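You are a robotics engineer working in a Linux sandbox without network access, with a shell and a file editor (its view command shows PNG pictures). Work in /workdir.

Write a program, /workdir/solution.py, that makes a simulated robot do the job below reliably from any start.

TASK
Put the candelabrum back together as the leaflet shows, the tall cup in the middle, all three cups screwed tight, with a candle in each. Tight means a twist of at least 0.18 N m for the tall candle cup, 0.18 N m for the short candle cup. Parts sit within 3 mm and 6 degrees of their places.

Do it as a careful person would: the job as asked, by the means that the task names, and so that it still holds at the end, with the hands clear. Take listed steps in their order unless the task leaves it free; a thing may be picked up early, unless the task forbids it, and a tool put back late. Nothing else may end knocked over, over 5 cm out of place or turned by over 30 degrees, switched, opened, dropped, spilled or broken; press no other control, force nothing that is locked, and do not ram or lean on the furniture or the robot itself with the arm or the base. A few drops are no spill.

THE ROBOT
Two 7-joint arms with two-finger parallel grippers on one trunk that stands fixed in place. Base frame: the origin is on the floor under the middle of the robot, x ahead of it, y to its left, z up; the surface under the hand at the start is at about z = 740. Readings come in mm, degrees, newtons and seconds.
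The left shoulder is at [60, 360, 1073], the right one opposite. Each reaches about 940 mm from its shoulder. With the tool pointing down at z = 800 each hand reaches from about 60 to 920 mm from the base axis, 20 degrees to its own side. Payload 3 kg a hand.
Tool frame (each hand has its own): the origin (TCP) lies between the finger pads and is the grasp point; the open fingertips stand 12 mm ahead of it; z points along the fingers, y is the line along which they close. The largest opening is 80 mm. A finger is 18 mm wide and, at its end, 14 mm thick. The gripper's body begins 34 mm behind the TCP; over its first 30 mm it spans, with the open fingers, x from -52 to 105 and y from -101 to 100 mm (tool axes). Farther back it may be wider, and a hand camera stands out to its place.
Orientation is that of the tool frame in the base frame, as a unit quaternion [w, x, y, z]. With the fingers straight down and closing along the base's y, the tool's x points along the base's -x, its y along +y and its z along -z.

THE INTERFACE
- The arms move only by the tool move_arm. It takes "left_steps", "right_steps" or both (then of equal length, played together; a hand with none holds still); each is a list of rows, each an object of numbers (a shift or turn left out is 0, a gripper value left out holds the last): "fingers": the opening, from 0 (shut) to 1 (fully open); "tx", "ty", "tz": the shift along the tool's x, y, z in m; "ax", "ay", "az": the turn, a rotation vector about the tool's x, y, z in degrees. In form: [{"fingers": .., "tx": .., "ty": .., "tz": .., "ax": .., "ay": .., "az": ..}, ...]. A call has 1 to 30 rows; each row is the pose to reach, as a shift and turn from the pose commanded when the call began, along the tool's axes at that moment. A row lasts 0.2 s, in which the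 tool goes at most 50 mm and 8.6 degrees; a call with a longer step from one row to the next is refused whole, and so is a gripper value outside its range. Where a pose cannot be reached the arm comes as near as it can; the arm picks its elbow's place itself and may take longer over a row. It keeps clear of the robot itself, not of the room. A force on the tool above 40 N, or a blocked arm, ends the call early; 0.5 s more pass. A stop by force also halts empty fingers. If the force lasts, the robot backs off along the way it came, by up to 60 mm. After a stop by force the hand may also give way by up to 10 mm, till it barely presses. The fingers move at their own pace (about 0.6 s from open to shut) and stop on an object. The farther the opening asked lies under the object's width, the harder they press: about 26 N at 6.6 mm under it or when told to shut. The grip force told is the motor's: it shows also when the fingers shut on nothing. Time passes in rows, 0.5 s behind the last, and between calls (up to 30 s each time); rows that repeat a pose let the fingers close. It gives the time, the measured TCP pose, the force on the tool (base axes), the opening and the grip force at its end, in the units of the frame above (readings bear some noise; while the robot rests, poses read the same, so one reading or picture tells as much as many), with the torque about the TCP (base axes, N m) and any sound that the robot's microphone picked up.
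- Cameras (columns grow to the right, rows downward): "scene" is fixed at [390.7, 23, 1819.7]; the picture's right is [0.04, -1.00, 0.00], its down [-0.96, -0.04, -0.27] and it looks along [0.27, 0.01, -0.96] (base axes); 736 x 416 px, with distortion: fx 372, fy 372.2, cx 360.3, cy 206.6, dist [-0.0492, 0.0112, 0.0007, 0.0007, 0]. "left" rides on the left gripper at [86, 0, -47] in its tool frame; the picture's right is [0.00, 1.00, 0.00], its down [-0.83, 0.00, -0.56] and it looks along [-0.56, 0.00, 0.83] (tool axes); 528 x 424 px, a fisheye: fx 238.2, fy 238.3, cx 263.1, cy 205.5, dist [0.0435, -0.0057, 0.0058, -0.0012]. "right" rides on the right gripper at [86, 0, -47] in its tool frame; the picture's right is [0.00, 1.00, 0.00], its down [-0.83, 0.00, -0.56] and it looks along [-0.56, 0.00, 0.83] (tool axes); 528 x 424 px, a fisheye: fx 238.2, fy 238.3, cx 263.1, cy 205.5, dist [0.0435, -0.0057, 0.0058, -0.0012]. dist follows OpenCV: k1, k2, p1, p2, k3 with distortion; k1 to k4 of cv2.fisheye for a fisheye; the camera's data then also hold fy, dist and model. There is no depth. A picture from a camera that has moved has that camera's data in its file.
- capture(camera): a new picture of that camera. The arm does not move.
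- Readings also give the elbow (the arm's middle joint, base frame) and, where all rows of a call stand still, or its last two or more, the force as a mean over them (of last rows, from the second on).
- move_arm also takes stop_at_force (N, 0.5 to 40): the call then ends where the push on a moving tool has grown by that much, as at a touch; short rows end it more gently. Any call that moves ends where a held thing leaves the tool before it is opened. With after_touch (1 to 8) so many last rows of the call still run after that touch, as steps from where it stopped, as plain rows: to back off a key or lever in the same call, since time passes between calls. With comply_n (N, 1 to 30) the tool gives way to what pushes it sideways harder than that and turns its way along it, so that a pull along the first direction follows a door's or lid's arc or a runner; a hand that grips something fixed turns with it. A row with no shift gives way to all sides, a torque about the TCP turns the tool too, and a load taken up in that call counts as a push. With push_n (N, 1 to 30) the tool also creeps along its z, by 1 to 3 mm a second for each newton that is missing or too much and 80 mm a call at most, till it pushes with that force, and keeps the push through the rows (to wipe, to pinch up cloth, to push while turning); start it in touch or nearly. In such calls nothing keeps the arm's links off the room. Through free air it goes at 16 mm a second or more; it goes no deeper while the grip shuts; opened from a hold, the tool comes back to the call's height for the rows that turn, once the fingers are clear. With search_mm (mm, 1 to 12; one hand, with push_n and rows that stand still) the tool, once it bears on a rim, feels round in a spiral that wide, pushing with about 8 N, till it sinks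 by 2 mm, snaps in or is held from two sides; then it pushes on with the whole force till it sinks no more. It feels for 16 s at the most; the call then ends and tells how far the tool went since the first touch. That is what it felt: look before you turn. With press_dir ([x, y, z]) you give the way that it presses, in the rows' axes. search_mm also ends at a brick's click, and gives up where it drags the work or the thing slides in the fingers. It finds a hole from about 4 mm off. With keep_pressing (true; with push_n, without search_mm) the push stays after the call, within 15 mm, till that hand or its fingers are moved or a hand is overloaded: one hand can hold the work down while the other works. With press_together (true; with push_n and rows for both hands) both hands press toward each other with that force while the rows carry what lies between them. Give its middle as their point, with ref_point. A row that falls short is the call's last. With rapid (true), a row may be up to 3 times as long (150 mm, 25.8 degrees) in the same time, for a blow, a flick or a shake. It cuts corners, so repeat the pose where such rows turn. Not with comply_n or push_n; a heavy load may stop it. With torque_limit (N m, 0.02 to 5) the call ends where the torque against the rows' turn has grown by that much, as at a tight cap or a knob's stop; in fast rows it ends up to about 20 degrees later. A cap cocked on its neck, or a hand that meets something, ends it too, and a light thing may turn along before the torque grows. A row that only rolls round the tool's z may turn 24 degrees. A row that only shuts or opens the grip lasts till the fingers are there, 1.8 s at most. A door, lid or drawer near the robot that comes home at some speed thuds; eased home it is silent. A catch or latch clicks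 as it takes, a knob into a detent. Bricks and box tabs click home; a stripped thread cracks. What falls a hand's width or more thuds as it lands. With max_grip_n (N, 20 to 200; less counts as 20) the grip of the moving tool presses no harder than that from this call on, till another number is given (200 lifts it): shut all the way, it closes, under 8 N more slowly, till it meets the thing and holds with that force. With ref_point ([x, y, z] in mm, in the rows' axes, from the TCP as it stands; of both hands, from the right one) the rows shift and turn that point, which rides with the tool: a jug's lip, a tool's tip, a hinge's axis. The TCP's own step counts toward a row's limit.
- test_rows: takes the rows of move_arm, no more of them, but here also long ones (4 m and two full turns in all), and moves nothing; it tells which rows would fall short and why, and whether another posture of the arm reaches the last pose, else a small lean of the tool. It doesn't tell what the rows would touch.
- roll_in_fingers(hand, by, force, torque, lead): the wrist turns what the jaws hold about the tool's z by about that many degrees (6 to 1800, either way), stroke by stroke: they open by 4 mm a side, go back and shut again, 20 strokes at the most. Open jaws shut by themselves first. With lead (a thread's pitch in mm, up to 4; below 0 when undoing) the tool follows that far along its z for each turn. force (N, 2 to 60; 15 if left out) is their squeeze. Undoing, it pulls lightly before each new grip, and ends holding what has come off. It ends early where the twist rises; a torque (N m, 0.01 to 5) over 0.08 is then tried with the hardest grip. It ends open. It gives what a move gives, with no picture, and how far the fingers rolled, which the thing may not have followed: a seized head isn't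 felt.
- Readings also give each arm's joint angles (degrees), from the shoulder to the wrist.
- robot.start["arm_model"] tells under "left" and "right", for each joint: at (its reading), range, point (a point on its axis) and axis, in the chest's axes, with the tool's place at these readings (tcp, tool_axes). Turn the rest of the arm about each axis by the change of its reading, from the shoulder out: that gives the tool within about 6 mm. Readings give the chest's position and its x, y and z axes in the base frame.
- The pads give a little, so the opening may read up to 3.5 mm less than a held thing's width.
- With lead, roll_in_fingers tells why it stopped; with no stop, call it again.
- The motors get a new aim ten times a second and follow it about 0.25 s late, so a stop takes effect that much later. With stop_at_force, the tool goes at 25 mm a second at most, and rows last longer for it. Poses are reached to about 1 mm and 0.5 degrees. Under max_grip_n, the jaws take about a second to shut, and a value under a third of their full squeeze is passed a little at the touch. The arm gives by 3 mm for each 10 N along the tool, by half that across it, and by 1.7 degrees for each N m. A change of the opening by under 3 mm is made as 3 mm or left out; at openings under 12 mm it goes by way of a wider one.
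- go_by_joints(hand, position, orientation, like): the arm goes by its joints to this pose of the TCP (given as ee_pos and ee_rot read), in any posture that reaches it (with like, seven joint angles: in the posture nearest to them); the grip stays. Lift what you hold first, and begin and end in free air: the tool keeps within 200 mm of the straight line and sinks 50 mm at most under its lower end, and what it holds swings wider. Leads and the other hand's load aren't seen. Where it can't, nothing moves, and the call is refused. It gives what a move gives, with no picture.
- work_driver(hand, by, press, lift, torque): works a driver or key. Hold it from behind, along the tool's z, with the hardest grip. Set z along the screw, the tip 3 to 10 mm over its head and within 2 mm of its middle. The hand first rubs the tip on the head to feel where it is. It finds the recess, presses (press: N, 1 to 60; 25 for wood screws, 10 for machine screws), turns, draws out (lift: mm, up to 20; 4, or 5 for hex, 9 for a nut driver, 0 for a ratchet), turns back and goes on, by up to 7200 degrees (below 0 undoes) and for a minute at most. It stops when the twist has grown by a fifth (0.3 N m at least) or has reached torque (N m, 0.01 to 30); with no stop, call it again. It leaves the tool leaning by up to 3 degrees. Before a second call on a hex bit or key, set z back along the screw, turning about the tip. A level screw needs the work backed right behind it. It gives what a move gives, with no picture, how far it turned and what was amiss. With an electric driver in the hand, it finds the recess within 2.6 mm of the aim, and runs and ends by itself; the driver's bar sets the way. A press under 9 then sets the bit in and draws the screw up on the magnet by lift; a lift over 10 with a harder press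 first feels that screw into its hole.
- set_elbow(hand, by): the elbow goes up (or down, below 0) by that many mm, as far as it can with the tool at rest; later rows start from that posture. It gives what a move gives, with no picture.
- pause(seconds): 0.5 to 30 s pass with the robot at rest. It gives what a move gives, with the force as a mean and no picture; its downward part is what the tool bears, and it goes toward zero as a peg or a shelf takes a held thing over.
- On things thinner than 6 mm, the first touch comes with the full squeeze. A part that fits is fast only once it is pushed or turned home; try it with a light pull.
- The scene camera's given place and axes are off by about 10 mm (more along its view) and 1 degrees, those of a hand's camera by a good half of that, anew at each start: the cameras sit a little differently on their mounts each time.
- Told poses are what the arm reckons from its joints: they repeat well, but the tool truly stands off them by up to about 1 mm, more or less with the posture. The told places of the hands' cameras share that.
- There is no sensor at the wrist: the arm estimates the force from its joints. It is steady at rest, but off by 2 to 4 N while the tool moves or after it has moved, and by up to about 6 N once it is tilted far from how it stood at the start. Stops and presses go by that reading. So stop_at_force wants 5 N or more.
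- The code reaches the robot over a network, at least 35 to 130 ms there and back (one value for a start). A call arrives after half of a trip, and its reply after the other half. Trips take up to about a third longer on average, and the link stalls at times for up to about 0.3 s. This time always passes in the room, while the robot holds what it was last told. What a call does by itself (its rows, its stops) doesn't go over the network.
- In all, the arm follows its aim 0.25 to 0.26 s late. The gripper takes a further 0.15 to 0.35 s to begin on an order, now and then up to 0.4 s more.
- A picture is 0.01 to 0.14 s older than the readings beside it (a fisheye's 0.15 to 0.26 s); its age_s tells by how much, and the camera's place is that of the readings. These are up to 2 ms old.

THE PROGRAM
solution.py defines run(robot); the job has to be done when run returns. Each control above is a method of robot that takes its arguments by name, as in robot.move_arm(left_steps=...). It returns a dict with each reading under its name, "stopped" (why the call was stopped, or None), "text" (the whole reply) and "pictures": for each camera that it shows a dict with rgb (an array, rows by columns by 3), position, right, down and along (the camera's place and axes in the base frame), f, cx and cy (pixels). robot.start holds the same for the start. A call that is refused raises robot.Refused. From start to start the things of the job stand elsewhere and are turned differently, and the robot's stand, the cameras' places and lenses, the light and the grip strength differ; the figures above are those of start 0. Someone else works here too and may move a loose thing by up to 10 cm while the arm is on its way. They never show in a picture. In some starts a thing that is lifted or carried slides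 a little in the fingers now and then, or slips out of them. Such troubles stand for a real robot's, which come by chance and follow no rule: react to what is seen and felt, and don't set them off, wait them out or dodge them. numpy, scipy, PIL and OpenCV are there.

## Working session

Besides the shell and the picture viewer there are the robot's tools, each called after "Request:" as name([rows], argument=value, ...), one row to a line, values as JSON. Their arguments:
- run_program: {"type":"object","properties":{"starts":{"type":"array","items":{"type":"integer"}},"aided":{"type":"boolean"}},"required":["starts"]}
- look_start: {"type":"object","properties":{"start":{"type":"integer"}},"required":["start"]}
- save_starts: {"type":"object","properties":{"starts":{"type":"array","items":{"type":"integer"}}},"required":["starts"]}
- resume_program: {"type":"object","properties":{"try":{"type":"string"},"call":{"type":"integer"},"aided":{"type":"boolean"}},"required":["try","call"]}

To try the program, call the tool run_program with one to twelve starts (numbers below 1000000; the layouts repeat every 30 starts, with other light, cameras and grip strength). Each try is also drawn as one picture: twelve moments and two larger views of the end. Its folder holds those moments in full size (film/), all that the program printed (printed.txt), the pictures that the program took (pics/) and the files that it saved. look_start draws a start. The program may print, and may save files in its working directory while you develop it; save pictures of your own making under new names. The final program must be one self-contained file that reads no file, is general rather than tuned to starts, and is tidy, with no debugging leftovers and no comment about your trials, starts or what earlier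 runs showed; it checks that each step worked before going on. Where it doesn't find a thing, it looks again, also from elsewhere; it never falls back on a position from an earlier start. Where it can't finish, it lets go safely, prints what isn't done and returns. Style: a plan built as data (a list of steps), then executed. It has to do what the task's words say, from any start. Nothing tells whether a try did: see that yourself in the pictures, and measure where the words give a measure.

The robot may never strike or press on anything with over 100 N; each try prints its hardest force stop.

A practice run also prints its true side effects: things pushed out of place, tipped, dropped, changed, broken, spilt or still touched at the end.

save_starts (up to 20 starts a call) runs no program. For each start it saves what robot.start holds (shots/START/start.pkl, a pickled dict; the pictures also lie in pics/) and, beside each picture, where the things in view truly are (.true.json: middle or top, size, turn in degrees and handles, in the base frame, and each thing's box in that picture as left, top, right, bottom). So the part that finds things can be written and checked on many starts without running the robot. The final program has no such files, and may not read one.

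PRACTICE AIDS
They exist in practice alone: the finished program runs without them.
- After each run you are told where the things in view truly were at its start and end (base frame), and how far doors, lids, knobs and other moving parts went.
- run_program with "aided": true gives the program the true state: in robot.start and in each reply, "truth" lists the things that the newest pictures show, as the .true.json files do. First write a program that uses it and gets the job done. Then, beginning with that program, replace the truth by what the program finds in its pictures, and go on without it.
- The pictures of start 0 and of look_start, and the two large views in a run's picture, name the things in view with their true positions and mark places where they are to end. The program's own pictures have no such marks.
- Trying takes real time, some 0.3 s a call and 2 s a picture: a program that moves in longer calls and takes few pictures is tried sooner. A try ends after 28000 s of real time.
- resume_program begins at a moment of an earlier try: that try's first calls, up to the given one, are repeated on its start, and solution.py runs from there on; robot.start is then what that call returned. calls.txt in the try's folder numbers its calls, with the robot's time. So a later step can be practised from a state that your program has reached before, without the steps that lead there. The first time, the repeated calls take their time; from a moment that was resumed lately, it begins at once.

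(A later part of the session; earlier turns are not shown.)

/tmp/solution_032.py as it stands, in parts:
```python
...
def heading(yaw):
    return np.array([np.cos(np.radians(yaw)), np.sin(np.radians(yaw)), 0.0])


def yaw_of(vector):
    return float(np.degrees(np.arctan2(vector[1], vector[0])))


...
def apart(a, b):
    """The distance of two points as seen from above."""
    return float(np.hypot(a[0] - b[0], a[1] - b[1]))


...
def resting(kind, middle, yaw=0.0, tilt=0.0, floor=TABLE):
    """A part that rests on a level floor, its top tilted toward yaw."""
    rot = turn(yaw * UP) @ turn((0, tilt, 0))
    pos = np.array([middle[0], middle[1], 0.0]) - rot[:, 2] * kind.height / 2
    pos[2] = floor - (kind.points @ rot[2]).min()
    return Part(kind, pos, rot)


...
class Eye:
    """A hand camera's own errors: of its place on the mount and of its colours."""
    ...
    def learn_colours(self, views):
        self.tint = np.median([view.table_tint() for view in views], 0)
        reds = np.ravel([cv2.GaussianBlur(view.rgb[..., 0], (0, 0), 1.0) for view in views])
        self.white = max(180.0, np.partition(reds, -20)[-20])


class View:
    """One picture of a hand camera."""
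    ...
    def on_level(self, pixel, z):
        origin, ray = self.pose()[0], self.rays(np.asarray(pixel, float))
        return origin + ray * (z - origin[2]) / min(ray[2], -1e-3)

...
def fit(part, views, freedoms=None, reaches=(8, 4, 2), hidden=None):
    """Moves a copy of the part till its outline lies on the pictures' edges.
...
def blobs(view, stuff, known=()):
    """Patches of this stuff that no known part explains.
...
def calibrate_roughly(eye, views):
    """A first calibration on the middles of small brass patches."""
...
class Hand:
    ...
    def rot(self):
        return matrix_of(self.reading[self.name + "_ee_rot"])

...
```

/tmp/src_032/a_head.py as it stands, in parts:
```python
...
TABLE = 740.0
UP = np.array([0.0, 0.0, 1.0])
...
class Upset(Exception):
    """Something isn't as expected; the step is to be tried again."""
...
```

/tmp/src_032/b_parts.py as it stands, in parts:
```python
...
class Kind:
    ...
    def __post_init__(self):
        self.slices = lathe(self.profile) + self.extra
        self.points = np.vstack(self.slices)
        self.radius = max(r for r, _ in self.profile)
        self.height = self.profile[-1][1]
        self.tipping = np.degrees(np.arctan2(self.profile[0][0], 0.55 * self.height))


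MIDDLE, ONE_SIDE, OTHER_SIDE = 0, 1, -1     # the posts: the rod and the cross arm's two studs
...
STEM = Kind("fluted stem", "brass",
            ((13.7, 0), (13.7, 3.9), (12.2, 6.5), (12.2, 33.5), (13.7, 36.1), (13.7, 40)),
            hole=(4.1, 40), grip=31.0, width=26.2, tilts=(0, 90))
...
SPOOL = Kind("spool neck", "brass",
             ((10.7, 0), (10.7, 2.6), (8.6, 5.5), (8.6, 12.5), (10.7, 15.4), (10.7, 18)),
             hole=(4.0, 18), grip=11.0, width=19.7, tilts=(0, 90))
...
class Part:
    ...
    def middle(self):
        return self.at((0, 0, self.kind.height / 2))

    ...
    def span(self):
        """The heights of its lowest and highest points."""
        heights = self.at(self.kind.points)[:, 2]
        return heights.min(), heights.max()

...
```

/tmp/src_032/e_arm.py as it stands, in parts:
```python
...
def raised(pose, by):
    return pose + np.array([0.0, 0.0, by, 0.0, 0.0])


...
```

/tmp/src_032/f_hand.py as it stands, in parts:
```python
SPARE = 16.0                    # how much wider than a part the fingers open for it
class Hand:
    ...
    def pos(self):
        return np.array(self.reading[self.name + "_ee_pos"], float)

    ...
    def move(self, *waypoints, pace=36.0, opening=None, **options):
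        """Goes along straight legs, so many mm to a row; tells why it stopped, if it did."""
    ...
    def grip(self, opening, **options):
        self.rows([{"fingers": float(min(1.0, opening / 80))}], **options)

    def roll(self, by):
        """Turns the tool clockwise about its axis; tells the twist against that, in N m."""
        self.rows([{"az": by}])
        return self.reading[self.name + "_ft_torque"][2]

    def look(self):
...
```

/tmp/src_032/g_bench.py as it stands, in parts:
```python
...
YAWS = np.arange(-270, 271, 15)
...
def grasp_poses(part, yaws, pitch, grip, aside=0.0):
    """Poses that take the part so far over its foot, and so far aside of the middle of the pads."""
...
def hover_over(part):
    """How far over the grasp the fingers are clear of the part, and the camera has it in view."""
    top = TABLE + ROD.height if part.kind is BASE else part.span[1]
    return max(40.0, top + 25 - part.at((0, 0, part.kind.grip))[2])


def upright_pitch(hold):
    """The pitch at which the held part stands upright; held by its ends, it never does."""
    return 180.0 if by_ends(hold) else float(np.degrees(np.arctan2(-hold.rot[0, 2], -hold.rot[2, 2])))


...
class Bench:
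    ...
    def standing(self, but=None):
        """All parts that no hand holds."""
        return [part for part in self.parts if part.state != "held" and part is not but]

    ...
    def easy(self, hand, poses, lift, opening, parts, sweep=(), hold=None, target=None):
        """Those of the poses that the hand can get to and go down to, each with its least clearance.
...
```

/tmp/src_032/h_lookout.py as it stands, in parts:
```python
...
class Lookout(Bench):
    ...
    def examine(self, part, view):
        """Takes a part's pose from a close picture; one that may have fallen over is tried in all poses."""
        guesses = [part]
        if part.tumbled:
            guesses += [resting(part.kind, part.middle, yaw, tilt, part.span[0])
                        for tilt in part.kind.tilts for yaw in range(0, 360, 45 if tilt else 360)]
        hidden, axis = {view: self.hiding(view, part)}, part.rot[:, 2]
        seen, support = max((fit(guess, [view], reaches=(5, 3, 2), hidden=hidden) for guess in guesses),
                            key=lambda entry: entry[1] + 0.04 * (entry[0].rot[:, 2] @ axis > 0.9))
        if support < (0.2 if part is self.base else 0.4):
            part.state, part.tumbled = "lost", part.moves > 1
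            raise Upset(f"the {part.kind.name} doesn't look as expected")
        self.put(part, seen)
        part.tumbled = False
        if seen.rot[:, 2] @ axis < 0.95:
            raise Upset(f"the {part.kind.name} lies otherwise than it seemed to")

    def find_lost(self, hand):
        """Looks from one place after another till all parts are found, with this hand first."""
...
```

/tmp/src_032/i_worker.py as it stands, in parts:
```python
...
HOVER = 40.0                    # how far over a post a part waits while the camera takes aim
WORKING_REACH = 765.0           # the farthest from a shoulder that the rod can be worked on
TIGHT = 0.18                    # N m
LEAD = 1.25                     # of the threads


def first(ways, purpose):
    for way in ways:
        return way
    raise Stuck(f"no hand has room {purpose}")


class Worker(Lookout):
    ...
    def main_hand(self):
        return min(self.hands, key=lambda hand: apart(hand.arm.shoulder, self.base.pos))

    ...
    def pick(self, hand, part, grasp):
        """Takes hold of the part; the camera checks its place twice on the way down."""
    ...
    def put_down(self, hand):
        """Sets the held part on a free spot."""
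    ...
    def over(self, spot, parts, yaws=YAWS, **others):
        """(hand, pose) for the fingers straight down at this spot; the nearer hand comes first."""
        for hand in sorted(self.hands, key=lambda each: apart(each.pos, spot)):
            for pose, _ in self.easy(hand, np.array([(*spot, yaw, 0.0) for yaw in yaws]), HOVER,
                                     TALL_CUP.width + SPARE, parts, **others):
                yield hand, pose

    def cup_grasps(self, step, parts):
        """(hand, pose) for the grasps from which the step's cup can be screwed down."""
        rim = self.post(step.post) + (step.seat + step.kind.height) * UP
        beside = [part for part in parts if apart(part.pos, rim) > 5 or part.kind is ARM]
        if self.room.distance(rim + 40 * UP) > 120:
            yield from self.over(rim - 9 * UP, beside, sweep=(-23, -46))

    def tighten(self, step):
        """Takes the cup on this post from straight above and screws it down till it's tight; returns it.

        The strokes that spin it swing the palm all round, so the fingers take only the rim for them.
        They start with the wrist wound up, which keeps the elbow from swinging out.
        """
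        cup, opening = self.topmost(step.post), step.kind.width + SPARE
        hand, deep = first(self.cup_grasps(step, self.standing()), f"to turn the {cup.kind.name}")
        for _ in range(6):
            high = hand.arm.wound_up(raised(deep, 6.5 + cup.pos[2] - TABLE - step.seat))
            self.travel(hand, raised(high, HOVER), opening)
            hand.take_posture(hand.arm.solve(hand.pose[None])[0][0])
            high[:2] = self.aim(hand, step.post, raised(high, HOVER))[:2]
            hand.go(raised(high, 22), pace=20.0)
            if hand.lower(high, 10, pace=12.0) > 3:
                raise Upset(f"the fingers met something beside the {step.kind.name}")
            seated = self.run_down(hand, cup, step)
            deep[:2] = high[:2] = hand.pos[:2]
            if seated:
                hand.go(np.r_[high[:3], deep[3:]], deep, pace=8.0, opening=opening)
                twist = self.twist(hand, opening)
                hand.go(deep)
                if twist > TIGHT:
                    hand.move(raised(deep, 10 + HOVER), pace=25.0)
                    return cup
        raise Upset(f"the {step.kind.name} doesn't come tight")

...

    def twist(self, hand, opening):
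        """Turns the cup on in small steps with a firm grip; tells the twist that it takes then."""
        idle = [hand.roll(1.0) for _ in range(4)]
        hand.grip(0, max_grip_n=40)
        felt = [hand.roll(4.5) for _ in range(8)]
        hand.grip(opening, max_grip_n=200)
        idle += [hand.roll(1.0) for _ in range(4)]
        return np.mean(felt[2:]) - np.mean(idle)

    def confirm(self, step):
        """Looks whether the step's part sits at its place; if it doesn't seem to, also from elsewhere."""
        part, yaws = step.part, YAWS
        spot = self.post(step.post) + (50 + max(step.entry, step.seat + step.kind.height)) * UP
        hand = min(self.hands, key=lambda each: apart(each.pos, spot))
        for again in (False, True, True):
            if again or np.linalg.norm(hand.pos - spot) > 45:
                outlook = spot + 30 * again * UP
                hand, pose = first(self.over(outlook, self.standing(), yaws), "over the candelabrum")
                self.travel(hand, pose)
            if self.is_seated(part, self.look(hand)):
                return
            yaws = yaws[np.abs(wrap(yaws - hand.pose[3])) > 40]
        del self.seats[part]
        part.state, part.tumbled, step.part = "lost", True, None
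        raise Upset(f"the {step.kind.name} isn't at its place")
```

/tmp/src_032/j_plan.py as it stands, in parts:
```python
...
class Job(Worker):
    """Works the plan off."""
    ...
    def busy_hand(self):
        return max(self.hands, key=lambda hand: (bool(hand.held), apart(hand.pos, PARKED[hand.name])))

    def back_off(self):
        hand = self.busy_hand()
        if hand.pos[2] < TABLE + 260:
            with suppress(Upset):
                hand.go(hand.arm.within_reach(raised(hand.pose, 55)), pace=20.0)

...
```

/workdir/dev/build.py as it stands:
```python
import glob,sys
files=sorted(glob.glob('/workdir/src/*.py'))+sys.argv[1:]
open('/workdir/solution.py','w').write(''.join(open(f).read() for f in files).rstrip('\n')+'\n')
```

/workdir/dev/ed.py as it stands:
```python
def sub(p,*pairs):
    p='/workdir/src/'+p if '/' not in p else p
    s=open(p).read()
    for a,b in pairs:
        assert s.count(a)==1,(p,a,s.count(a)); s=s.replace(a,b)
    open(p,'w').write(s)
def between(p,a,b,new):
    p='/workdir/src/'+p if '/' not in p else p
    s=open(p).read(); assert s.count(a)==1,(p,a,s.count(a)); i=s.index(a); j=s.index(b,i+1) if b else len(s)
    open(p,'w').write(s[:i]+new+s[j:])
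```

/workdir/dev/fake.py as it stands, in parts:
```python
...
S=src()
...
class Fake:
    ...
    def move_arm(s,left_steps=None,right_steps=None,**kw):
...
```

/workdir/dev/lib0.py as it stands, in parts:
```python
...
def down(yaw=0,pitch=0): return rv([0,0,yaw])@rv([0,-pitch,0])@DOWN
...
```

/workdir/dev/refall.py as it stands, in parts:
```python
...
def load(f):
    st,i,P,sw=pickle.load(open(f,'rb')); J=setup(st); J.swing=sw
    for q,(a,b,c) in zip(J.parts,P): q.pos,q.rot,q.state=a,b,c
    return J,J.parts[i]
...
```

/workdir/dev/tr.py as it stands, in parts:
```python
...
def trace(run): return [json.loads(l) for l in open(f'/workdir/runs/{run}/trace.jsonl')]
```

View /tmp/m39.png

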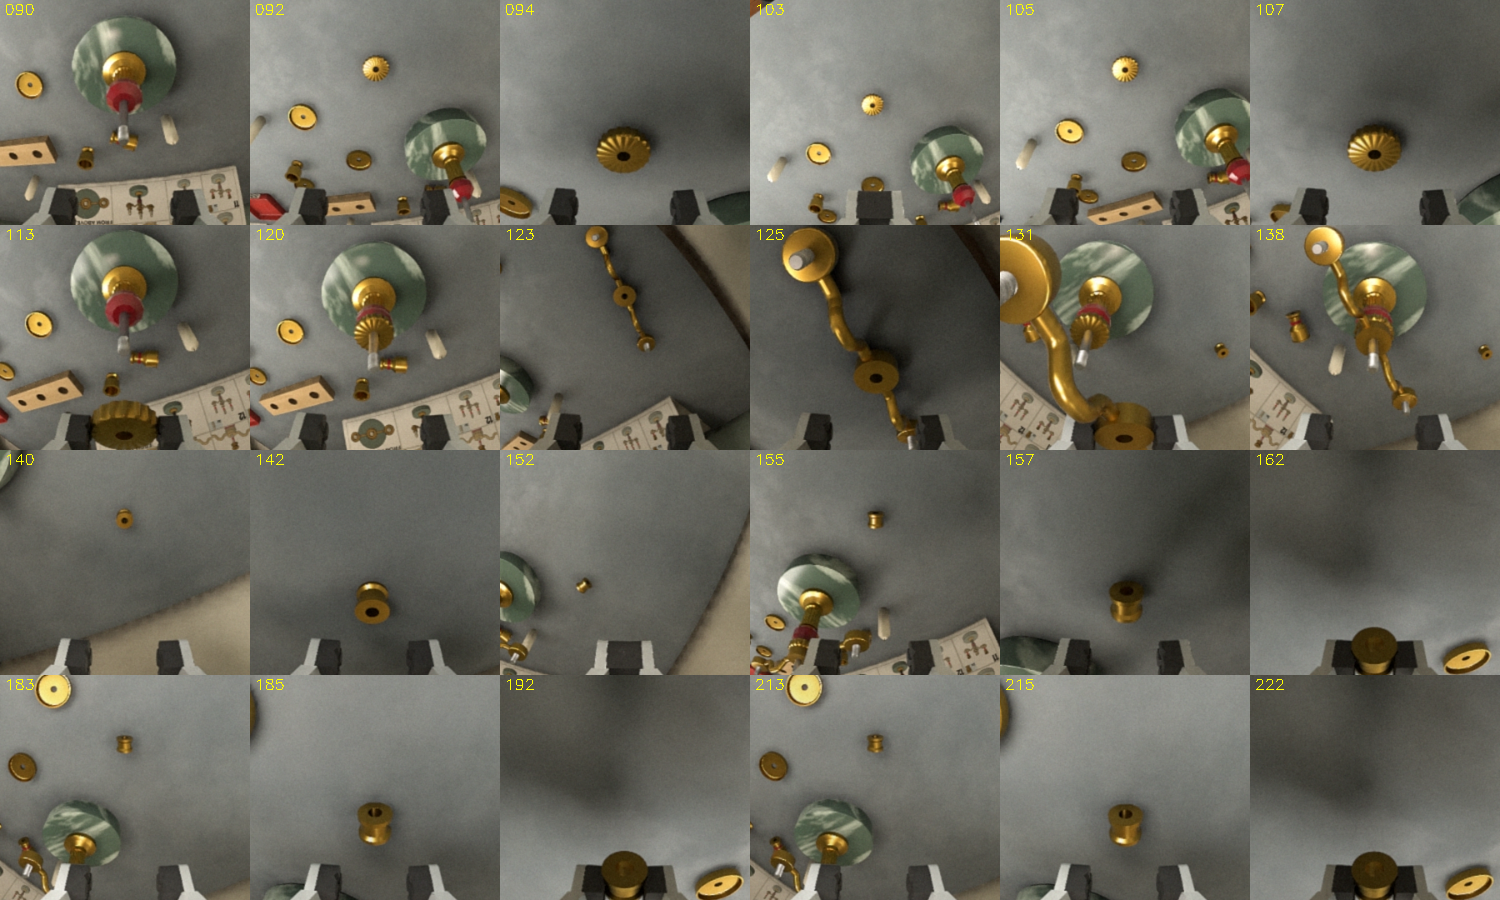

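```bash
cd /workdir && cat runs/039_start238/pics/176_right.json | head -c 700; echo; cat > /tmp/t238.py <<'E'
import sys, json, glob, importlib.util, numpy as np
from PIL import Image
spec=importlib.util.spec_from_file_location('s',sys.argv[1]); S=importlib.util.module_from_spec(spec); sys.modules['s']=S; spec.loader.exec_module(S)
D='/workdir/runs/039_start238/pics/'
def pic(f):
    p=json.load(open(f[:-4]+'.json')); p['rgb']=np.array(Image.open(f).convert('RGB')); return p
def view(eye,f,opening,C,M):
    p=pic(f); rot=np.array([p[k] for k in('right','down','along')],float).T@C.T
    return S.View(eye,p,np.array(p['position'])-rot@M,rot,opening)
for h,tests in (('right',(176,206,236,266)),('left',(157,185,215))):
    C=np.array([[0,1,0],[-.83,0,-.56],[-.56,0,.83]],float).T; C/=np.linalg.norm(C,axis=0); M=S.MOUNT
    eye=S.Eye(); fs=sorted(glob.glob(D+f'*_{h}.png'))[1:6 if h=='right' else 8]
    vs=[view(eye,f,80,C,M) for f in fs]; eye.learn_colours(vs); S.calibrate_roughly(eye,vs)
    for n in tests:
        v=view(eye,D+f'{n}_{h}.png',36,C,M)
        mid=min((v.on_level(b[0],751) for b in S.blobs(v,'brass')),key=lambda p:S.apart(p,v.tool_pos))
        yaw=S.yaw_of(np.cross(v.tool_rot[:,1],S.UP))
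        out=[]
        for name,y,t in (('top away',yaw,90),('top to camera',yaw+180,90),('standing',0,0)):
            p,s=S.fit(S.resting(S.SPOOL,mid,y,t),[v],reaches=(5,3,2)); out.append(f'{name} {s:.2f}')
        print(h,n,mid.round(),'yaw %.0f'%yaw,'pitch %.0f'%np.degrees(np.arctan2(v.tool_rot[:,2]@S.heading(yaw),-v.tool_rot[2,2])),' | '.join(out))
E
python /tmp/t238.py /tmp/solution_032.py; sed -n '331,341p' runs/039_start232/calls.txt | tr '\n' ';'
cat > solution.py <<'E'
import numpy as np
def run(robot):
    s = robot.start
    h = min(("left", "right"), key=lambda k: s[k + "_ee_pos"][2])
    print(h, s[h + "_ee_pos"], s[h + "_joint angles"], s[h + "_gripper_width"], s[h + "_ft_torque"])
    def mv(row, **o):
        return robot.move_arm(**{h + "_steps": [row]}, **o)
    def twist(name, step=4.5, n=8, **o):
        a = [mv({"az": 1.0})[h + "_ft_torque"][2] for _ in range(4)]
        r = mv({"fingers": 0.0}, **o)
        g = (r[h + "_gripper_width"], r[h + "_gripper_force"], r[h + "_ft_force"])
        f = [mv({"az": step}) for _ in range(n)]
        mv({"fingers": 0.56}, max_grip_n=200)
        b = [mv({"az": 1.0})[h + "_ft_torque"][2] for _ in range(4)]
        t = [x[h + "_ft_torque"][2] for x in f]
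        print(name, "grip", g, "idle", a, b, "felt", t, "F", f[-1][h + "_ft_force"], "=> %.2f" % (np.mean(t[2:]) - np.mean(a + b)))
        back = -(8 + n * step)
        robot.move_arm(**{h + "_steps": [{"az": back * k / 3} for k in (1, 2, 3)]})
    for k in range(3):
        twist("as is", max_grip_n=40)
    twist("full")
    twist("open", max_grip_n=40, n=8, step=2.0)
    mv({"tz": -0.006}); twist("6 higher", max_grip_n=40); twist("6 higher", max_grip_n=40)
    mv({"tz": 0.011}); twist("5 lower", max_grip_n=40); twist("5 lower", max_grip_n=40)
E
```

```text
{"position": [408.9, 70.9, 805.2], "right": [-0.8628, 0.5055, 0.0042], "down": [0.2694, 0.4527, 0.85], "along": [0.4278, 0.7346, -0.5268], "f": 238.2, "cx": 263.1, "cy": 205.5, "fy": 238.3, "dist": [0.0435, -0.0057, 0.0058, -0.0012], "model": "fisheye", "age_s": 0.222}
right 176 [460. 155. 751.] yaw 60 pitch 24 top away 0.88 | top to camera 0.70 | standing 0.39
right 206 [463. 156. 751.] yaw 60 pitch 24 top away 0.88 | top to camera 0.74 | standing 0.40
right 236 [460. 156. 751.] yaw 59 pitch 24 top away 0.80 | top to camera 0.64 | standing 0.39
right 266 [459. 156. 751.] yaw 60 pitch 24 top away 0.69 | top to camera 0.57 | standing 0.39
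left 157 [565. 416. 751.] yaw -37 pitch 0 top away 0.93 | top to camera 0.92 | standing 0.51
left 185 [460. 159. 751.] yaw 59 pitch 0 top away 0.91 | top to camera 0.87 | standing 0.46
left 215 [463. 160. 751.] yaw 59 pitch 0 top away 0.89 | top to camera 0.85 | standing 0.45
331 847.5 s move_arm;332 849.3 s move_arm;333 886.9 s roll_in_fingers;334 890.6 s move_arm;335 894.2 s move_arm;336 895.0 s move_arm;337 895.9 s move_arm;338 896.7 s move_arm;339 897.6 s move_arm;340 898.8 s move_arm;341 899.6 s move_arm;
```

Request:
resume_program(try="039_start232", call=334)

```text
start 232: the program ran to its end; ended at 1051 s after 173 calls; force stops 0; side effects: none; picture: runs/040_start232/film.png
truly, at the start (base frame, mm): marble base middle [616.0, 249.0, 829.0], turned 7.0 degrees; bell foot middle [663.0, 559.0, 750.0], turned 22.0 degrees; fluted stem middle [653.0, 432.0, 760.0], turned -127.0 degrees; ruby glass ball middle [610.0, 371.0, 754.0], turned -50.0 degrees; beaded collar middle [745.0, 365.0, 745.0], turned 81.0 degrees; cross arm middle [808.0, 412.0, 753.0], turned -90.0 degrees; spool neck middle [463.0, 211.0, 749.0], turned -27.0 degrees; drip pan middle [482.0, 96.0, 745.0], turned 1.0 degrees; dinner candle middle [604.0, 42.0, 773.0], turned -1.0 degrees; drip pan middle [617.0, 113.0, 745.0], turned -2.0 degrees; dinner candle middle [512.0, -105.0, 773.0], turned -2.0 degrees; drip pan middle [794.0, 243.0, 745.0], turned -9.0 degrees; dinner candle middle [598.0, -140.0, 773.0], turned -44.0 degrees; tall candle cup middle [834.0, 160.0, 755.0], turned -172.0 degrees; short candle cup middle [656.0, -31.0, 758.0], turned 77.0 degrees; short candle cup middle [681.0, -104.0, 758.0], turned -40.0 degrees
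truly, at the end (base frame, mm): marble base middle [616.0, 249.0, 829.0], turned 6.0 degrees; bell foot middle [616.0, 250.0, 785.0], turned 23.0 degrees; fluted stem middle [616.0, 249.0, 815.0], turned -140.0 degrees; ruby glass ball middle [616.0, 249.0, 849.0], turned -64.0 degrees; beaded collar middle [616.0, 249.0, 868.0], turned 89.0 degrees; cross arm middle [616.0, 249.0, 886.0], turned -132.0 degrees; spool neck middle [616.0, 249.0, 894.0], turned 34.0 degrees; drip pan middle [674.0, 312.0, 890.0], turned -8.0 degrees; dinner candle middle [604.0, 42.0, 773.0], turned -1.0 degrees; drip pan middle [616.0, 249.0, 908.0], turned -31.0 degrees; dinner candle middle [512.0, -105.0, 773.0], turned -2.0 degrees; drip pan middle [560.0, 186.0, 890.0], turned 3.0 degrees; dinner candle middle [598.0, -140.0, 773.0], turned -44.0 degrees; tall candle cup middle [616.0, 249.0, 929.0], turned -149.0 degrees; short candle cup middle [674.0, 312.0, 907.0], turned 66.0 degrees; short candle cup middle [559.0, 186.0, 907.0], turned -54.0 degrees
left [559.7, 184.4, 922.2] [17.7, 9.3, 1.6, 130.9, -0.2, 39.8, 5.5] 45.1 [0.04, -0.06, 0.2]
as is grip (29.2, 20.9, [1.2, 1.5, -0.4]) idle [0.19, 0.21, 0.28, 0.22] [0.12, 0.18, 0.18, 0.16] felt [0.37, 0.26, -0.05, 0.19, 0.27, 0.31, 0.3, 0.32] F [0.4, 1.5, -0.5] => 0.03
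as is grip (29.2, 20.6, [0.2, 0.1, -1.1]) idle [0.22, 0.15, 0.14, 0.18] [0.04, 0.05, 0.15, 0.14] felt [0.3, 0.25, 0.1, 0.22, 0.39, 0.36, 0.09, 0.11] F [1.0, 2.7, 0.0] => 0.08
as is grip (29.2, 20.8, [-0.1, 1.3, -1.4]) idle [0.16, 0.2, 0.23, 0.27] [0.06, 0.07, 0.0, 0.0] felt [0.41, 0.37, 0.24, 0.29, 0.46, 0.44, 0.26, 0.2] F [-1.2, -0.5, -1.7] => 0.19
full grip (29.2, 21.2, [-2.0, -0.2, -1.2]) idle [0.14, 0.17, 0.18, 0.18] [0.2, 0.12, 0.05, 0.06] felt [0.29, 0.25, 0.18, 0.14, 0.35, 0.35, 0.44, 0.31] F [-0.4, 1.6, -1.2] => 0.16
open grip (29.2, 20.7, [0.0, 1.3, -0.7]) idle [0.04, 0.08, 0.08, 0.07] [0.37, 0.36, 0.39, 0.36] felt [0.41, 0.39, 0.43, 0.39, 0.48, 0.36, 0.42, 0.56] F [0.6, -0.5, -0.6] => 0.22
6 higher grip (28.9, 21.0, [0.4, 2.2, -1.7]) idle [-0.05, -0.03, -0.07, -0.03] [0.07, 0.04, 0.06, 0.07] felt [0.28, 0.04, 0.2, 0.12, 0.24, 0.3, 0.25, 0.22] F [-0.4, -0.2, -0.3] => 0.21
6 higher grip (28.9, 20.1, [0.4, 2.7, -0.3]) idle [0.1, 0.1, 0.13, 0.05] [0.16, 0.19, 0.16, 0.12] felt [0.34, 0.2, 0.13, 0.25, 0.38, 0.28, 0.25, 0.17] F [-0.9, 0.5, -0.1] => 0.12
5 lower grip (29.2, 21.2, [0.5, 1.7, 0.2]) idle [0.23, 0.2, 0.21, 0.17] [0.06, 0.12, 0.24, 0.25] felt [0.58, 0.5, 0.39, 0.36, 0.34, 0.52, 0.45, 0.2] F [-2.0, 2.9, -0.8] => 0.19
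5 lower grip (29.2, 21.3, [0.6, 2.0, -0.4]) idle [-0.02, 0.0, 0.08, 0.08] [0.14, 0.13, 0.05, 0.01] felt [0.4, 0.2, 0.35, 0.16, 0.3, 0.47, 0.4, 0.31] F [-0.5, -1.0, -0.2] => 0.27
```

```bash
cd /workdir && cp solution.py /tmp/probe_twist.py && cp /tmp/solution_032.py solution.py && md5sum solution.py
```

```text
69e4a36db30915d83016f1785ffb8d6b  solution.py
```

```bash
cd /workdir && cat > solution.py <<'E'
import json
import numpy as np
def run(robot):
    h = "left"
    out = []
    def mv(row, **o):
        return robot.move_arm(**{h + "_steps": [row]}, **o)
    def sweep(name, shut, step=3.0, n=14):
        r0 = mv({"az": 2.0})
        r1 = mv({"fingers": 0.0 if shut else 0.56})
        f = [mv({"az": step}) for _ in range(n)]
        r2 = mv({"fingers": 0.56})
        out.append((name, [[x[h + "_ft_torque"], x[h + "_joint angles"], x[h + "_ee_rot"], x[h + "_gripper_width"], x[h + "_gripper_force"], x[h + "_ft_force"]] for x in [r0, r1, *f, r2]]))
        back = -(2 + n * step)
        robot.move_arm(**{h + "_steps": [{"az": back * k / 3} for k in (1, 2, 3)]})
    for k in range(6):
        sweep("open", False); sweep("shut", True)
    mv({"tz": 0.005})
    for k in range(3):
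        sweep("open low", False); sweep("shut low", True)
    json.dump(out, open("sweeps.json", "w"))
E
```

```text
(no output)
```

Request:
resume_program(try="039_start232", call=334)

```text
start 232: the program ran to its end; ended at 1183 s after 325 calls; force stops 0; side effects: none; picture: runs/041_start232/film.png
truly, at the start (base frame, mm): marble base middle [616.0, 249.0, 829.0], turned 7.0 degrees; bell foot middle [663.0, 559.0, 750.0], turned 22.0 degrees; fluted stem middle [653.0, 432.0, 760.0], turned -127.0 degrees; ruby glass ball middle [610.0, 371.0, 754.0], turned -50.0 degrees; beaded collar middle [745.0, 365.0, 745.0], turned 81.0 degrees; cross arm middle [808.0, 412.0, 753.0], turned -90.0 degrees; spool neck middle [463.0, 211.0, 749.0], turned -27.0 degrees; drip pan middle [482.0, 96.0, 745.0], turned 1.0 degrees; dinner candle middle [604.0, 42.0, 773.0], turned -1.0 degrees; drip pan middle [617.0, 113.0, 745.0], turned -2.0 degrees; dinner candle middle [512.0, -105.0, 773.0], turned -2.0 degrees; drip pan middle [794.0, 243.0, 745.0], turned -9.0 degrees; dinner candle middle [598.0, -140.0, 773.0], turned -44.0 degrees; tall candle cup middle [834.0, 160.0, 755.0], turned -172.0 degrees; short candle cup middle [656.0, -31.0, 758.0], turned 77.0 degrees; short candle cup middle [681.0, -104.0, 758.0], turned -40.0 degrees
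truly, at the end (base frame, mm): marble base middle [615.0, 249.0, 829.0], turned 7.0 degrees; bell foot middle [615.0, 250.0, 785.0], turned 24.0 degrees; fluted stem middle [615.0, 249.0, 815.0], turned -140.0 degrees; ruby glass ball middle [615.0, 249.0, 849.0], turned -64.0 degrees; beaded collar middle [615.0, 249.0, 868.0], turned 89.0 degrees; cross arm middle [615.0, 249.0, 886.0], turned -133.0 degrees; spool neck middle [615.0, 249.0, 894.0], turned 34.0 degrees; drip pan middle [673.0, 312.0, 890.0], turned -8.0 degrees; dinner candle middle [604.0, 42.0, 773.0], turned -1.0 degrees; drip pan middle [615.0, 249.0, 908.0], turned -31.0 degrees; dinner candle middle [512.0, -105.0, 773.0], turned -2.0 degrees; drip pan middle [558.0, 187.0, 890.0], turned 2.0 degrees; dinner candle middle [598.0, -140.0, 773.0], turned -44.0 degrees; tall candle cup middle [615.0, 249.0, 929.0], turned -148.0 degrees; short candle cup middle [673.0, 312.0, 907.0], turned 65.0 degrees; short candle cup middle [558.0, 187.0, 907.0], turned -58.0 degrees
```

```bash
cd /workdir && cp solution.py /tmp/probe_sweep.py && cp /tmp/solution_032.py solution.py && cat > /tmp/sw.py <<'E'
import json,glob,numpy as np
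np.set_printoptions(precision=2,suppress=True,linewidth=200)
D=json.load(open(sorted(glob.glob('/workdir/runs/*/sweeps.json'))[-1]))
G={}
for name,rows in D:
    T=np.array([r[0][2] for r in rows]); J=np.array([r[1] for r in rows]); q=np.array([r[2] for r in rows])
    yaw=np.degrees(2*np.arctan2(q[:,2],q[:,1])); yaw=np.degrees(np.unwrap(np.radians(yaw)))
    cmd=np.r_[0,0,3.0*np.arange(1,15),42]
    G.setdefault(name,[]).append((T,yaw-yaw[0]+cmd,np.array([r[3] for r in rows])))
for name,L in G.items():
    A=np.array(L)
    print(name,'torque',A[:,0].mean(0),'sd %.2f'%A[:,0].std(0,ddof=1).mean(),'mean %.3f'%A[:,0,2:-1].mean())
    print(name,'lag   ',A[:,1].mean(0),'sd %.2f'%A[:,1].std(0,ddof=1).mean(),'mean %.3f'%A[:,1,2:-1].mean())
    if 'shut' in name: print(name,'width ',A[:,2].mean(0))
E
python /tmp/sw.py
```

```text
open torque [0.13 0.13 0.14 0.13 0.13 0.14 0.15 0.15 0.1  0.12 0.11 0.15 0.1  0.14 0.07 0.07 0.07] sd 0.09 mean 0.120
open lag    [ 0.    0.02 -0.09 -0.14  0.01 -0.07 -0.13  0.04  0.03 -0.15 -0.08 -0.08 -0.07 -0.1  -0.04 -0.08 -0.01] sd 0.16 mean -0.068
shut torque [0.04 0.06 0.33 0.35 0.33 0.29 0.28 0.27 0.23 0.33 0.39 0.34 0.29 0.26 0.24 0.2  0.1 ] sd 0.09 mean 0.294
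shut lag    [0.   0.02 0.39 0.44 0.3  0.36 0.32 0.11 0.2  0.38 0.55 0.42 0.33 0.2  0.15 0.19 0.01] sd 0.18 mean 0.310
shut width  [44.63 29.2  29.2  29.2  29.2  29.2  29.2  29.2  29.2  29.2  29.27 29.47 29.6  29.6  29.6  29.47 44.58]
open low torque [0.22 0.23 0.1  0.13 0.11 0.2  0.14 0.22 0.18 0.13 0.12 0.13 0.13 0.1  0.13 0.21 0.21] sd 0.11 mean 0.146
open low lag    [ 0.    0.04 -0.09 -0.09 -0.08 -0.1  -0.24 -0.17 -0.23 -0.15 -0.21 -0.22 -0.06 -0.12 -0.07 -0.14 -0.03] sd 0.16 mean -0.142
shut low torque [0.19 0.15 0.31 0.23 0.4  0.38 0.45 0.36 0.38 0.32 0.24 0.41 0.53 0.47 0.47 0.3  0.08] sd 0.12 mean 0.375
shut low lag    [ 0.   -0.    0.44  0.38  0.5   0.6   0.56  0.41  0.44  0.4   0.22  0.54  0.69  0.42  0.59  0.48  0.2 ] sd 0.32 mean 0.477
shut low width  [44.8  29.6  29.47 29.2  29.2  29.47 29.6  29.6  29.6  29.33 29.2  29.2  29.47 29.6  29.87 30.   44.8 ]
```

```bash
cd /workdir && cat > /tmp/sw2.py <<'E'
import json,glob,numpy as np
np.set_printoptions(precision=2,suppress=True,linewidth=200)
D=json.load(open(sorted(glob.glob('/workdir/runs/*/sweeps.json'))[-1]))
cmd=np.r_[0,0,3.0*np.arange(1,15),42]
G={}
for name,rows in D:
    T=np.array([r[0][2] for r in rows]); J=np.array([r[1] for r in rows]); q=np.array([r[2] for r in rows])
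    yaw=np.degrees(np.unwrap(2*np.arctan2(q[:,2],q[:,1])))+cmd
    G.setdefault(name,[]).append((T,yaw))
    print(f'{name:9s} torque {T[2:-1].mean():.2f} ends {T[[0,1,-1]]} yaw {yaw[2:-1].mean():.2f} ends {yaw[[0,1,-1]]} within-sd {yaw[2:-1].std():.2f}')
for a,b in (('shut','open'),('shut low','open low')):
    A,B=np.array(G[a]),np.array(G[b]); d=(A-B)[:,:,2:-1]
    m=d.mean(2); print(a,'torque %.3f +- %.3f'%(m[:,0].mean(),m[:,0].std(ddof=1)/len(m)**.5),'give/1.7 %.3f +- %.3f'%(m[:,1].mean()/1.7,m[:,1].std(ddof=1)/len(m)**.5/1.7)); print('   by step',d[:,1].mean(0)/1.7)
E
python /tmp/sw2.py; nproc; cat dev/dry.sh
```

```text
open      torque 0.14 ends [0.16 0.15 0.12] yaw 163.73 ends [163.9  163.9  163.59] within-sd 0.15
shut      torque 0.23 ends [ 0.05  0.08 -0.02] yaw 163.99 ends [163.79 163.79 163.85] within-sd 0.19
open      torque 0.13 ends [0.01 0.01 0.11] yaw 163.77 ends [163.9 163.9 164. ] within-sd 0.14
shut      torque 0.27 ends [0.07 0.07 0.08] yaw 164.05 ends [163.9  164.02 163.85] within-sd 0.17
open      torque 0.04 ends [-0.1  -0.11  0.04] yaw 163.73 ends [163.67 163.67 163.85] within-sd 0.13
shut      torque 0.32 ends [0.01 0.02 0.23] yaw 164.03 ends [163.9  163.9  163.85] within-sd 0.13
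open      torque 0.14 ends [ 0.27  0.27 -0.02] yaw 163.68 ends [163.79 163.79 163.69] within-sd 0.14
shut      torque 0.34 ends [0.14 0.23 0.21] yaw 164.14 ends [163.79 163.79 163.95] within-sd 0.19
open      torque 0.18 ends [0.29 0.3  0.16] yaw 163.69 ends [163.56 163.56 163.69] within-sd 0.12
shut      torque 0.27 ends [-0.05 -0.06  0.05] yaw 164.06 ends [163.56 163.56 163.49] within-sd 0.15
open      torque 0.10 ends [0.16 0.16 0.01] yaw 163.71 ends [163.9  164.02 163.85] within-sd 0.09
shut      torque 0.33 ends [0.01 0.04 0.05] yaw 164.09 ends [163.56 163.56 163.59] within-sd 0.16
open low  torque 0.24 ends [0.41 0.41 0.23] yaw 163.68 ends [163.9  163.9  163.69] within-sd 0.13
shut low  torque 0.35 ends [ 0.16  0.05 -0.09] yaw 164.21 ends [163.56 163.67 164.2 ] within-sd 0.16
open low  torque 0.12 ends [0.06 0.07 0.19] yaw 163.69 ends [163.9  163.9  163.85] within-sd 0.12
shut low  torque 0.46 ends [0.38 0.36 0.22] yaw 164.12 ends [163.45 163.67 163.85] within-sd 0.12
open low  torque 0.08 ends [0.2  0.2  0.21] yaw 163.69 ends [163.67 163.79 163.85] within-sd 0.12
shut low  torque 0.31 ends [0.04 0.05 0.1 ] yaw 164.13 ends [164.02 163.67 163.59] within-sd 0.17
shut torque 0.174 +- 0.032 give/1.7 0.201 +- 0.018
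   by step [0.26 0.32 0.14 0.23 0.24 0.02 0.08 0.29 0.35 0.27 0.22 0.16 0.09 0.14]
shut low torque 0.229 +- 0.065 give/1.7 0.275 +- 0.018
   by step [0.22 0.19 0.26 0.32 0.38 0.26 0.31 0.23 0.16 0.36 0.35 0.23 0.3  0.27]
2
#!/bin/bash
# usage: dry.sh starts...  (two processes)
export OMP_NUM_THREADS=1; cd /workdir
printf '%s\n' "$@" | xargs -P2 -I{} sh -c 'timeout 400 python dev/fake.py {} > out/dry_{}.txt 2>&1 || echo "{} TIMEOUT/ERR" >> out/dry_{}.txt'
for s in "$@"; do uniq -c out/dry_$s.txt | sed 's/^ *1 //' | cut -c1-260 | tail -${N:-7}; done
```

```bash
cd /workdir && cat > /tmp/pool2.py <<'E'
import json,glob,numpy as np
np.set_printoptions(precision=2,suppress=True,linewidth=200)
A=[]
for f in sorted(glob.glob('/workdir/runs/0*/trace.jsonl')):
    if f.split('/')[3][:3] not in ('029','030','031','033'): continue
    R=[json.loads(l) for l in open(f)]
    for i,r in enumerate(R):
        if r['kw'].get('max_grip_n',200)<200:
            h='left' if 'left_steps' in r['kw'] else 'right'
            rs=R[i-4:i]+R[i+1:i+9]+R[i+10:i+14]; st=np.repeat([1,4.5,1],[4,8,4])
            T=np.array([q[h+'_ft_torque'][2] for q in rs]); Q=np.array([q[h+'_ee_rot'] for q in rs])
            Y=(np.degrees(np.unwrap(2*np.arctan2(Q[:,2],Q[:,1])))+st.cumsum())/1.7
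            d=lambda x:x[5:12].mean()-np.r_[x[:4],x[-4:]].mean()
            A.append([np.mean([q[h+'_gripper_force'] for q in R[i+1:i+9]]),d(T),d(Y),(d(T)+d(Y))/2,(d(T)+2*d(Y))/3,*(Y-np.r_[Y[:4],Y[-4:]].mean())])
A=np.array(A); print(len(A))
for c,n in ((1,'torque'),(2,'give'),(3,'mean'),(4,'1:2')):
    p=np.polyfit(A[:,0],A[:,c],1); print(n,p.round(4).tolist(),'at 21N %.3f'%np.polyval(p,21),'resid %.3f'%(A[:,c]-np.polyval(p,A[:,0])).std())
print('give by step',A[:,5:].mean(0))
E
python /tmp/pool2.py; cat dev/ed.py | head -20; grep -n "roll\|twist" dev/spy.py dev/fake.py dev/run_spy.py | head -20; cat dev/run_spy.py; stat -c '%y %n' runs/041_start232/* | head -3
```

```text
125
torque [0.0103, 0.0109] at 21N 0.228 resid 0.061
give [0.0108, 0.0299] at 21N 0.256 resid 0.062
mean [0.0105, 0.0204] at 21N 0.242 resid 0.051
1:2 [0.0106, 0.0236] at 21N 0.247 resid 0.053
give by step [-0.01 -0.01 -0.    0.    0.34  0.36  0.38  0.39  0.37  0.36  0.36  0.37 -0.01  0.    0.01  0.01]
def sub(p,*pairs):
    p='/workdir/src/'+p if '/' not in p else p
    s=open(p).read()
    for a,b in pairs:
        assert s.count(a)==1,(p,a,s.count(a)); s=s.replace(a,b)
    open(p,'w').write(s)
def between(p,a,b,new):
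    p='/workdir/src/'+p if '/' not in p else p
    s=open(p).read(); assert s.count(a)==1,(p,a,s.count(a)); i=s.index(a); j=s.index(b,i+1) if b else len(s)
    open(p,'w').write(s[:i]+new+s[j:])
dev/fake.py:7:def quat(R): return np.roll(Rotation.from_matrix(R).as_quat(),1).tolist()
dev/fake.py:40:    def roll_in_fingers(s,**kw): s.t+=50; return {**s.reply(),'fingers rolled':720}
dev/run_spy.py:24:for _n in ('find_post','is_seated','twist','run_down','follow_swing'): _wrap(Job,_n,False)


def _log(*a):
    with open('log.txt','a') as o: print(f"[{_SPY.n} t={_SPY.last['t']:.0f}]",*a,file=o)
def _d(x):
    if isinstance(x,Part): return f"{x.kind.name}@{np.round(x.pos,1).tolist()}"
    if isinstance(x,Hand): return x.name
    if isinstance(x,np.ndarray): return str(np.round(x,1).tolist())
    if isinstance(x,View): return 'view'
    if isinstance(x,tuple): return '('+' '.join(map(_d,x))+')'
    if isinstance(x,float): return f'{x:.2f}'
    return str(x)[:60]
def _wrap(cls,name,before=True):
    f=getattr(cls,name)
    def g(s,*a,**k):
        if before: _log(name,*map(_d,a))
        try: r=f(s,*a,**k)
        except Exception as e:
            _log('  !!',name,type(e).__name__,e); raise
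        if not before: _log('  ',name,*map(_d,a),'->',_d(r))
        return r
    setattr(cls,name,g)
for _n in ('pick','put_down','carry_base','mount','tighten','move_base'): _wrap(Job,_n)
for _n in ('find_post','is_seated','twist','run_down','follow_swing'): _wrap(Job,_n,False)
_wrap(Hand,'lower',False)
_put=Job.put
def _put2(s,part,seen):
    if part.state=='lost' or apart(part.middle,seen.middle)>1.5: _log('   put',part.state,_d(part),'->',_d(seen),np.round(seen.rot[:,2],2))
    _put(s,part,seen)
Job.put=_put2
_ch=Job.check_hold
def _ch2(s,hand,view):
    a=hand.hold; _ch(s,hand,view)
    if hand.hold is not a: _log('   hold changed',_d(a),_d(hand.hold),np.round(turn_of(hand.hold.rot@a.rot.T),1))
Job.check_hold=_ch2
_look=Hand.look
def _look2(s):
    v=_look(s); J=_JOB[0]
    pickle.dump({'fix':s.eye.fix,'tint':s.eye.tint,'white':s.eye.white,'parts':[(p.kind.name,p.pos,p.rot,p.state) for p in J.parts],'swing':J.swing,
                 'hold':s.held and (s.held.kind.name,s.hold.pos,s.hold.rot)},open(f's{_SPY.n:04d}.pkl','wb'))
    return v
Hand.look=_look2
_JOB=[]
_init=Job.__init__
def _init2(s,r): _init(s,r); _JOB.append(s)
Job.__init__=_init2
_survey=Job.survey
def _survey2(s):
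    _survey(s); pickle.dump(dict(s.room.__dict__),open('room.pkl','wb')); _log('surveyed',np.round(s.left.eye.fix,2),np.round(s.right.eye.fix,2))
Job.survey=_survey2
_run=run
def run(robot):
    global _SPY
    _SPY=Spy(robot)
    try: _run(_SPY)
    except Exception:
        import traceback; print(traceback.format_exc()[-1200:])
    print('calls',_SPY.n,'t',_SPY.last['t'],'real',round(time.time()-_SPY.T))
1970-01-01 00:00:00.000000000 +0000 runs/041_start232/calls.txt
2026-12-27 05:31:41.608576378 +0000 runs/041_start232/film
1970-01-01 00:00:00.000000000 +0000 runs/041_start232/film.png
```

```bash
cd /workdir && cat > /tmp/e5.py <<'E'
from ed import sub, between
sub('b_parts.py',
("""        self.tipping = np.degrees(np.arctan2(self.profile[0][0], 0.55 * self.height))
""","""        self.tipping = np.degrees(np.arctan2(self.profile[0][0], 0.55 * self.height))
        self.ends_alike = np.allclose(self.profile, [(r, self.height - z) for r, z in self.profile[::-1]])
"""))
sub('h_lookout.py',
("""            raise Upset(f"the {part.kind.name} doesn't look as expected")
""","""            raise Upset(f"the {part.kind.name} doesn't look as expected")
        if part.kind.ends_alike and seen.tilt > 75 and seen.rot[:, 2] @ axis < 0:
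            seen = resting(part.kind, seen.middle, yaw_of(-seen.rot[:, 2]), seen.tilt, seen.span[0])
"""))
sub('f_hand.py',
('''    def roll(self, by):
        """Turns the tool clockwise about its axis; tells the twist against that, in N m."""
        self.rows([{"az": by}])
        return self.reading[self.name + "_ft_torque"][2]
''','''    def roll(self, by):
        """Turns the tool clockwise about its axis; tells the step, the yaw and the torque after it."""
        self.rows([{"az": by}])
        return by, self.pose[3], self.reading[self.name + "_ft_torque"][2]
'''))
sub('i_worker.py',
("""TIGHT = 0.18                    # N m
""","""TIGHT = 0.18                    # N m
GIVE = 1.7                      # how far the wrist lags for each N m
"""),
('''        """(hand, pose) for the grasps from which the step's cup can be screwed down."""
''','''        """(hand, pose) for the grasps from which the step's cup can be screwed down; deep ones hold best."""
'''),
("""            yield from self.over(rim - 9 * UP, beside, sweep=(-23, -46))
""","""            for depth in (14, 9):
                yield from self.over(rim - depth * UP, beside, sweep=(-23, -46))
"""),
("raised(deep, 6.5 + cup.pos[2] - TABLE - step.seat))","np.r_[deep[:2], cup.span[1] - 2.5, deep[3:]])"),
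("hand.move(raised(deep, 10 + HOVER), pace=25.0)","hand.move(raised(deep, 15 + HOVER), pace=25.0)"))
between('i_worker.py','    def twist(self, hand, opening):','    def confirm(','''    def twist(self, hand, opening):
        """Turns the cup on in small steps with a firm grip; tells the twist that it takes then.

        The arm's estimate of the torque drifts, so the lag of the wrist counts as much, and both are
        held against steps with open fingers.
        """
        readings = [hand.roll(1.0) for _ in range(4)]
        hand.grip(0, max_grip_n=40)
        readings += [hand.roll(3.0) for _ in range(12)]
        hand.grip(opening, max_grip_n=200)
        readings += [hand.roll(1.0) for _ in range(4)]
        steps, yaws, torques = np.transpose(readings)
        twists = (torques + (yaws + steps.cumsum()) / GIVE) / 2
        return twists[5:-4].mean() - np.r_[twists[:4], twists[-4:]].mean()

''')
E
/tmp/py /tmp/e5.py && python dev/build.py && awk 'length>110' solution.py | wc -l && python - <<'E'
import importlib.util,sys
spec=importlib.util.spec_from_file_location('s','/workdir/solution.py'); S=importlib.util.module_from_spec(spec); sys.modules['s']=S; spec.loader.exec_module(S)
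print([(k.name,k.ends_alike) for k in S.INVENTORY])
E
cp solution.py /tmp/solution_e5.py
cat > dev/tumble.py <<'E'


_survey_t=Job.survey
def _survey3(s):
    global resting_pitches
    _survey_t(s)
    for kind in (SPOOL,STEM):
        part=next(p for p in s.parts if p.kind is kind); keep=resting_pitches
        try:
            hand=s.main_hand(); poses=grasp_poses(part,YAWS,24,kind.grip)
            pose,_=first(s.easy(hand,poses,hover_over(part),kind.width+SPARE,s.standing(part),target=part),'x')
            s.pick(hand,part,pose)
            resting_pitches=lambda part,hold:[upright_pitch(hold)-80]
            s.put_down(hand); part.state,part.tumbled='lost',True
            print('laid',kind.name,part.middle.round(),round(part.tilt))
        except Upset as e: print('harness:',kind.name,e); s.back_off()
        finally: resting_pitches=keep
        if s.busy_hand().held: s.put_down(s.busy_hand())
        s.find_lost(s.busy_hand())
Job.survey=_survey3
E
sed -n 1,60p dev/fake.py | grep -n -i "solution\|import\|torque" | head; N=3 timeout 300 bash dev/dry.sh 22 28
```

```text
0
[('marble base', True), ('bell foot', False), ('fluted stem', True), ('ruby glass ball', True), ('beaded collar', False), ('cross arm', True), ('spool neck', True), ('drip pan', False), ('tall candle cup', False), ('short candle cup', False), ('candle', False)]
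2:import sys; sys.path.insert(0,'/workdir/dev')
3:from tv import *
4:import os
16:        for h in S.HANDS: r[h+'_ft_torque']=[0,0,0.3*(s.w[h]<35)]
     14 Trying again: the tall candle cup doesn't come tight.
22 FAILED it went wrong too often at tighten the tall candle cup (middle) t=7310 calls=2643 pics=122 resets=91 cpu=151 worst=(10, 2, [610.0, 371.0, 757.0, 60.0, 0.0]) swing=-101
     L:bell L:flut L:ruby L:bead/12 L:cros L:spoo L:drip/12 L:tall/12 _ R:tall/24 v L:tall
     14 Trying again: the tall candle cup doesn't come tight.
28 FAILED it went wrong too often at tighten the tall candle cup (middle) t=6829 calls=2637 pics=122 resets=89 cpu=104 worst=(12, 2, [612.0, 399.0, 754.0, -60.0, 0.0]) swing=-100
     L:bell L:flut L:ruby L:bead L:cros L:spoo L:drip/12 L:tall/12E _ L:tall/24 v L:tall
```

```bash
cd /workdir && sed -i 's/0.3\*(s.w\[h\]<35)/0.6*(s.w[h]<35)/' dev/fake.py && head -12 dev/tv.py | cut -c1-200 && python dev/build.py dev/spy.py dev/run_spy.py dev/tumble.py && (N=2 nohup bash dev/dry.sh $(seq 0 29) > /tmp/dry_all.txt 2>&1 &) ; sleep 2
```

```text
import sys,pickle,json,glob,time; sys.path.insert(0,'/workdir/dev')
from mont import mont
from summ import truth
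def src(*names):
    g={'__name__':'sol'}
    import types; m=types.ModuleType('sol'); sys.modules['sol']=m
    for f in sorted(glob.glob('/workdir/src/*.py')):
        if not names or f.split('/')[-1][0] in names: exec(compile(open(f).read(),f,'exec'),m.__dict__)
    return m
import numpy as np,cv2
from scipy.spatial.transform import Rotation
def qmat(q): return Rotation.from_quat([q[1],q[2],q[3],q[0]]).as_matrix()
```

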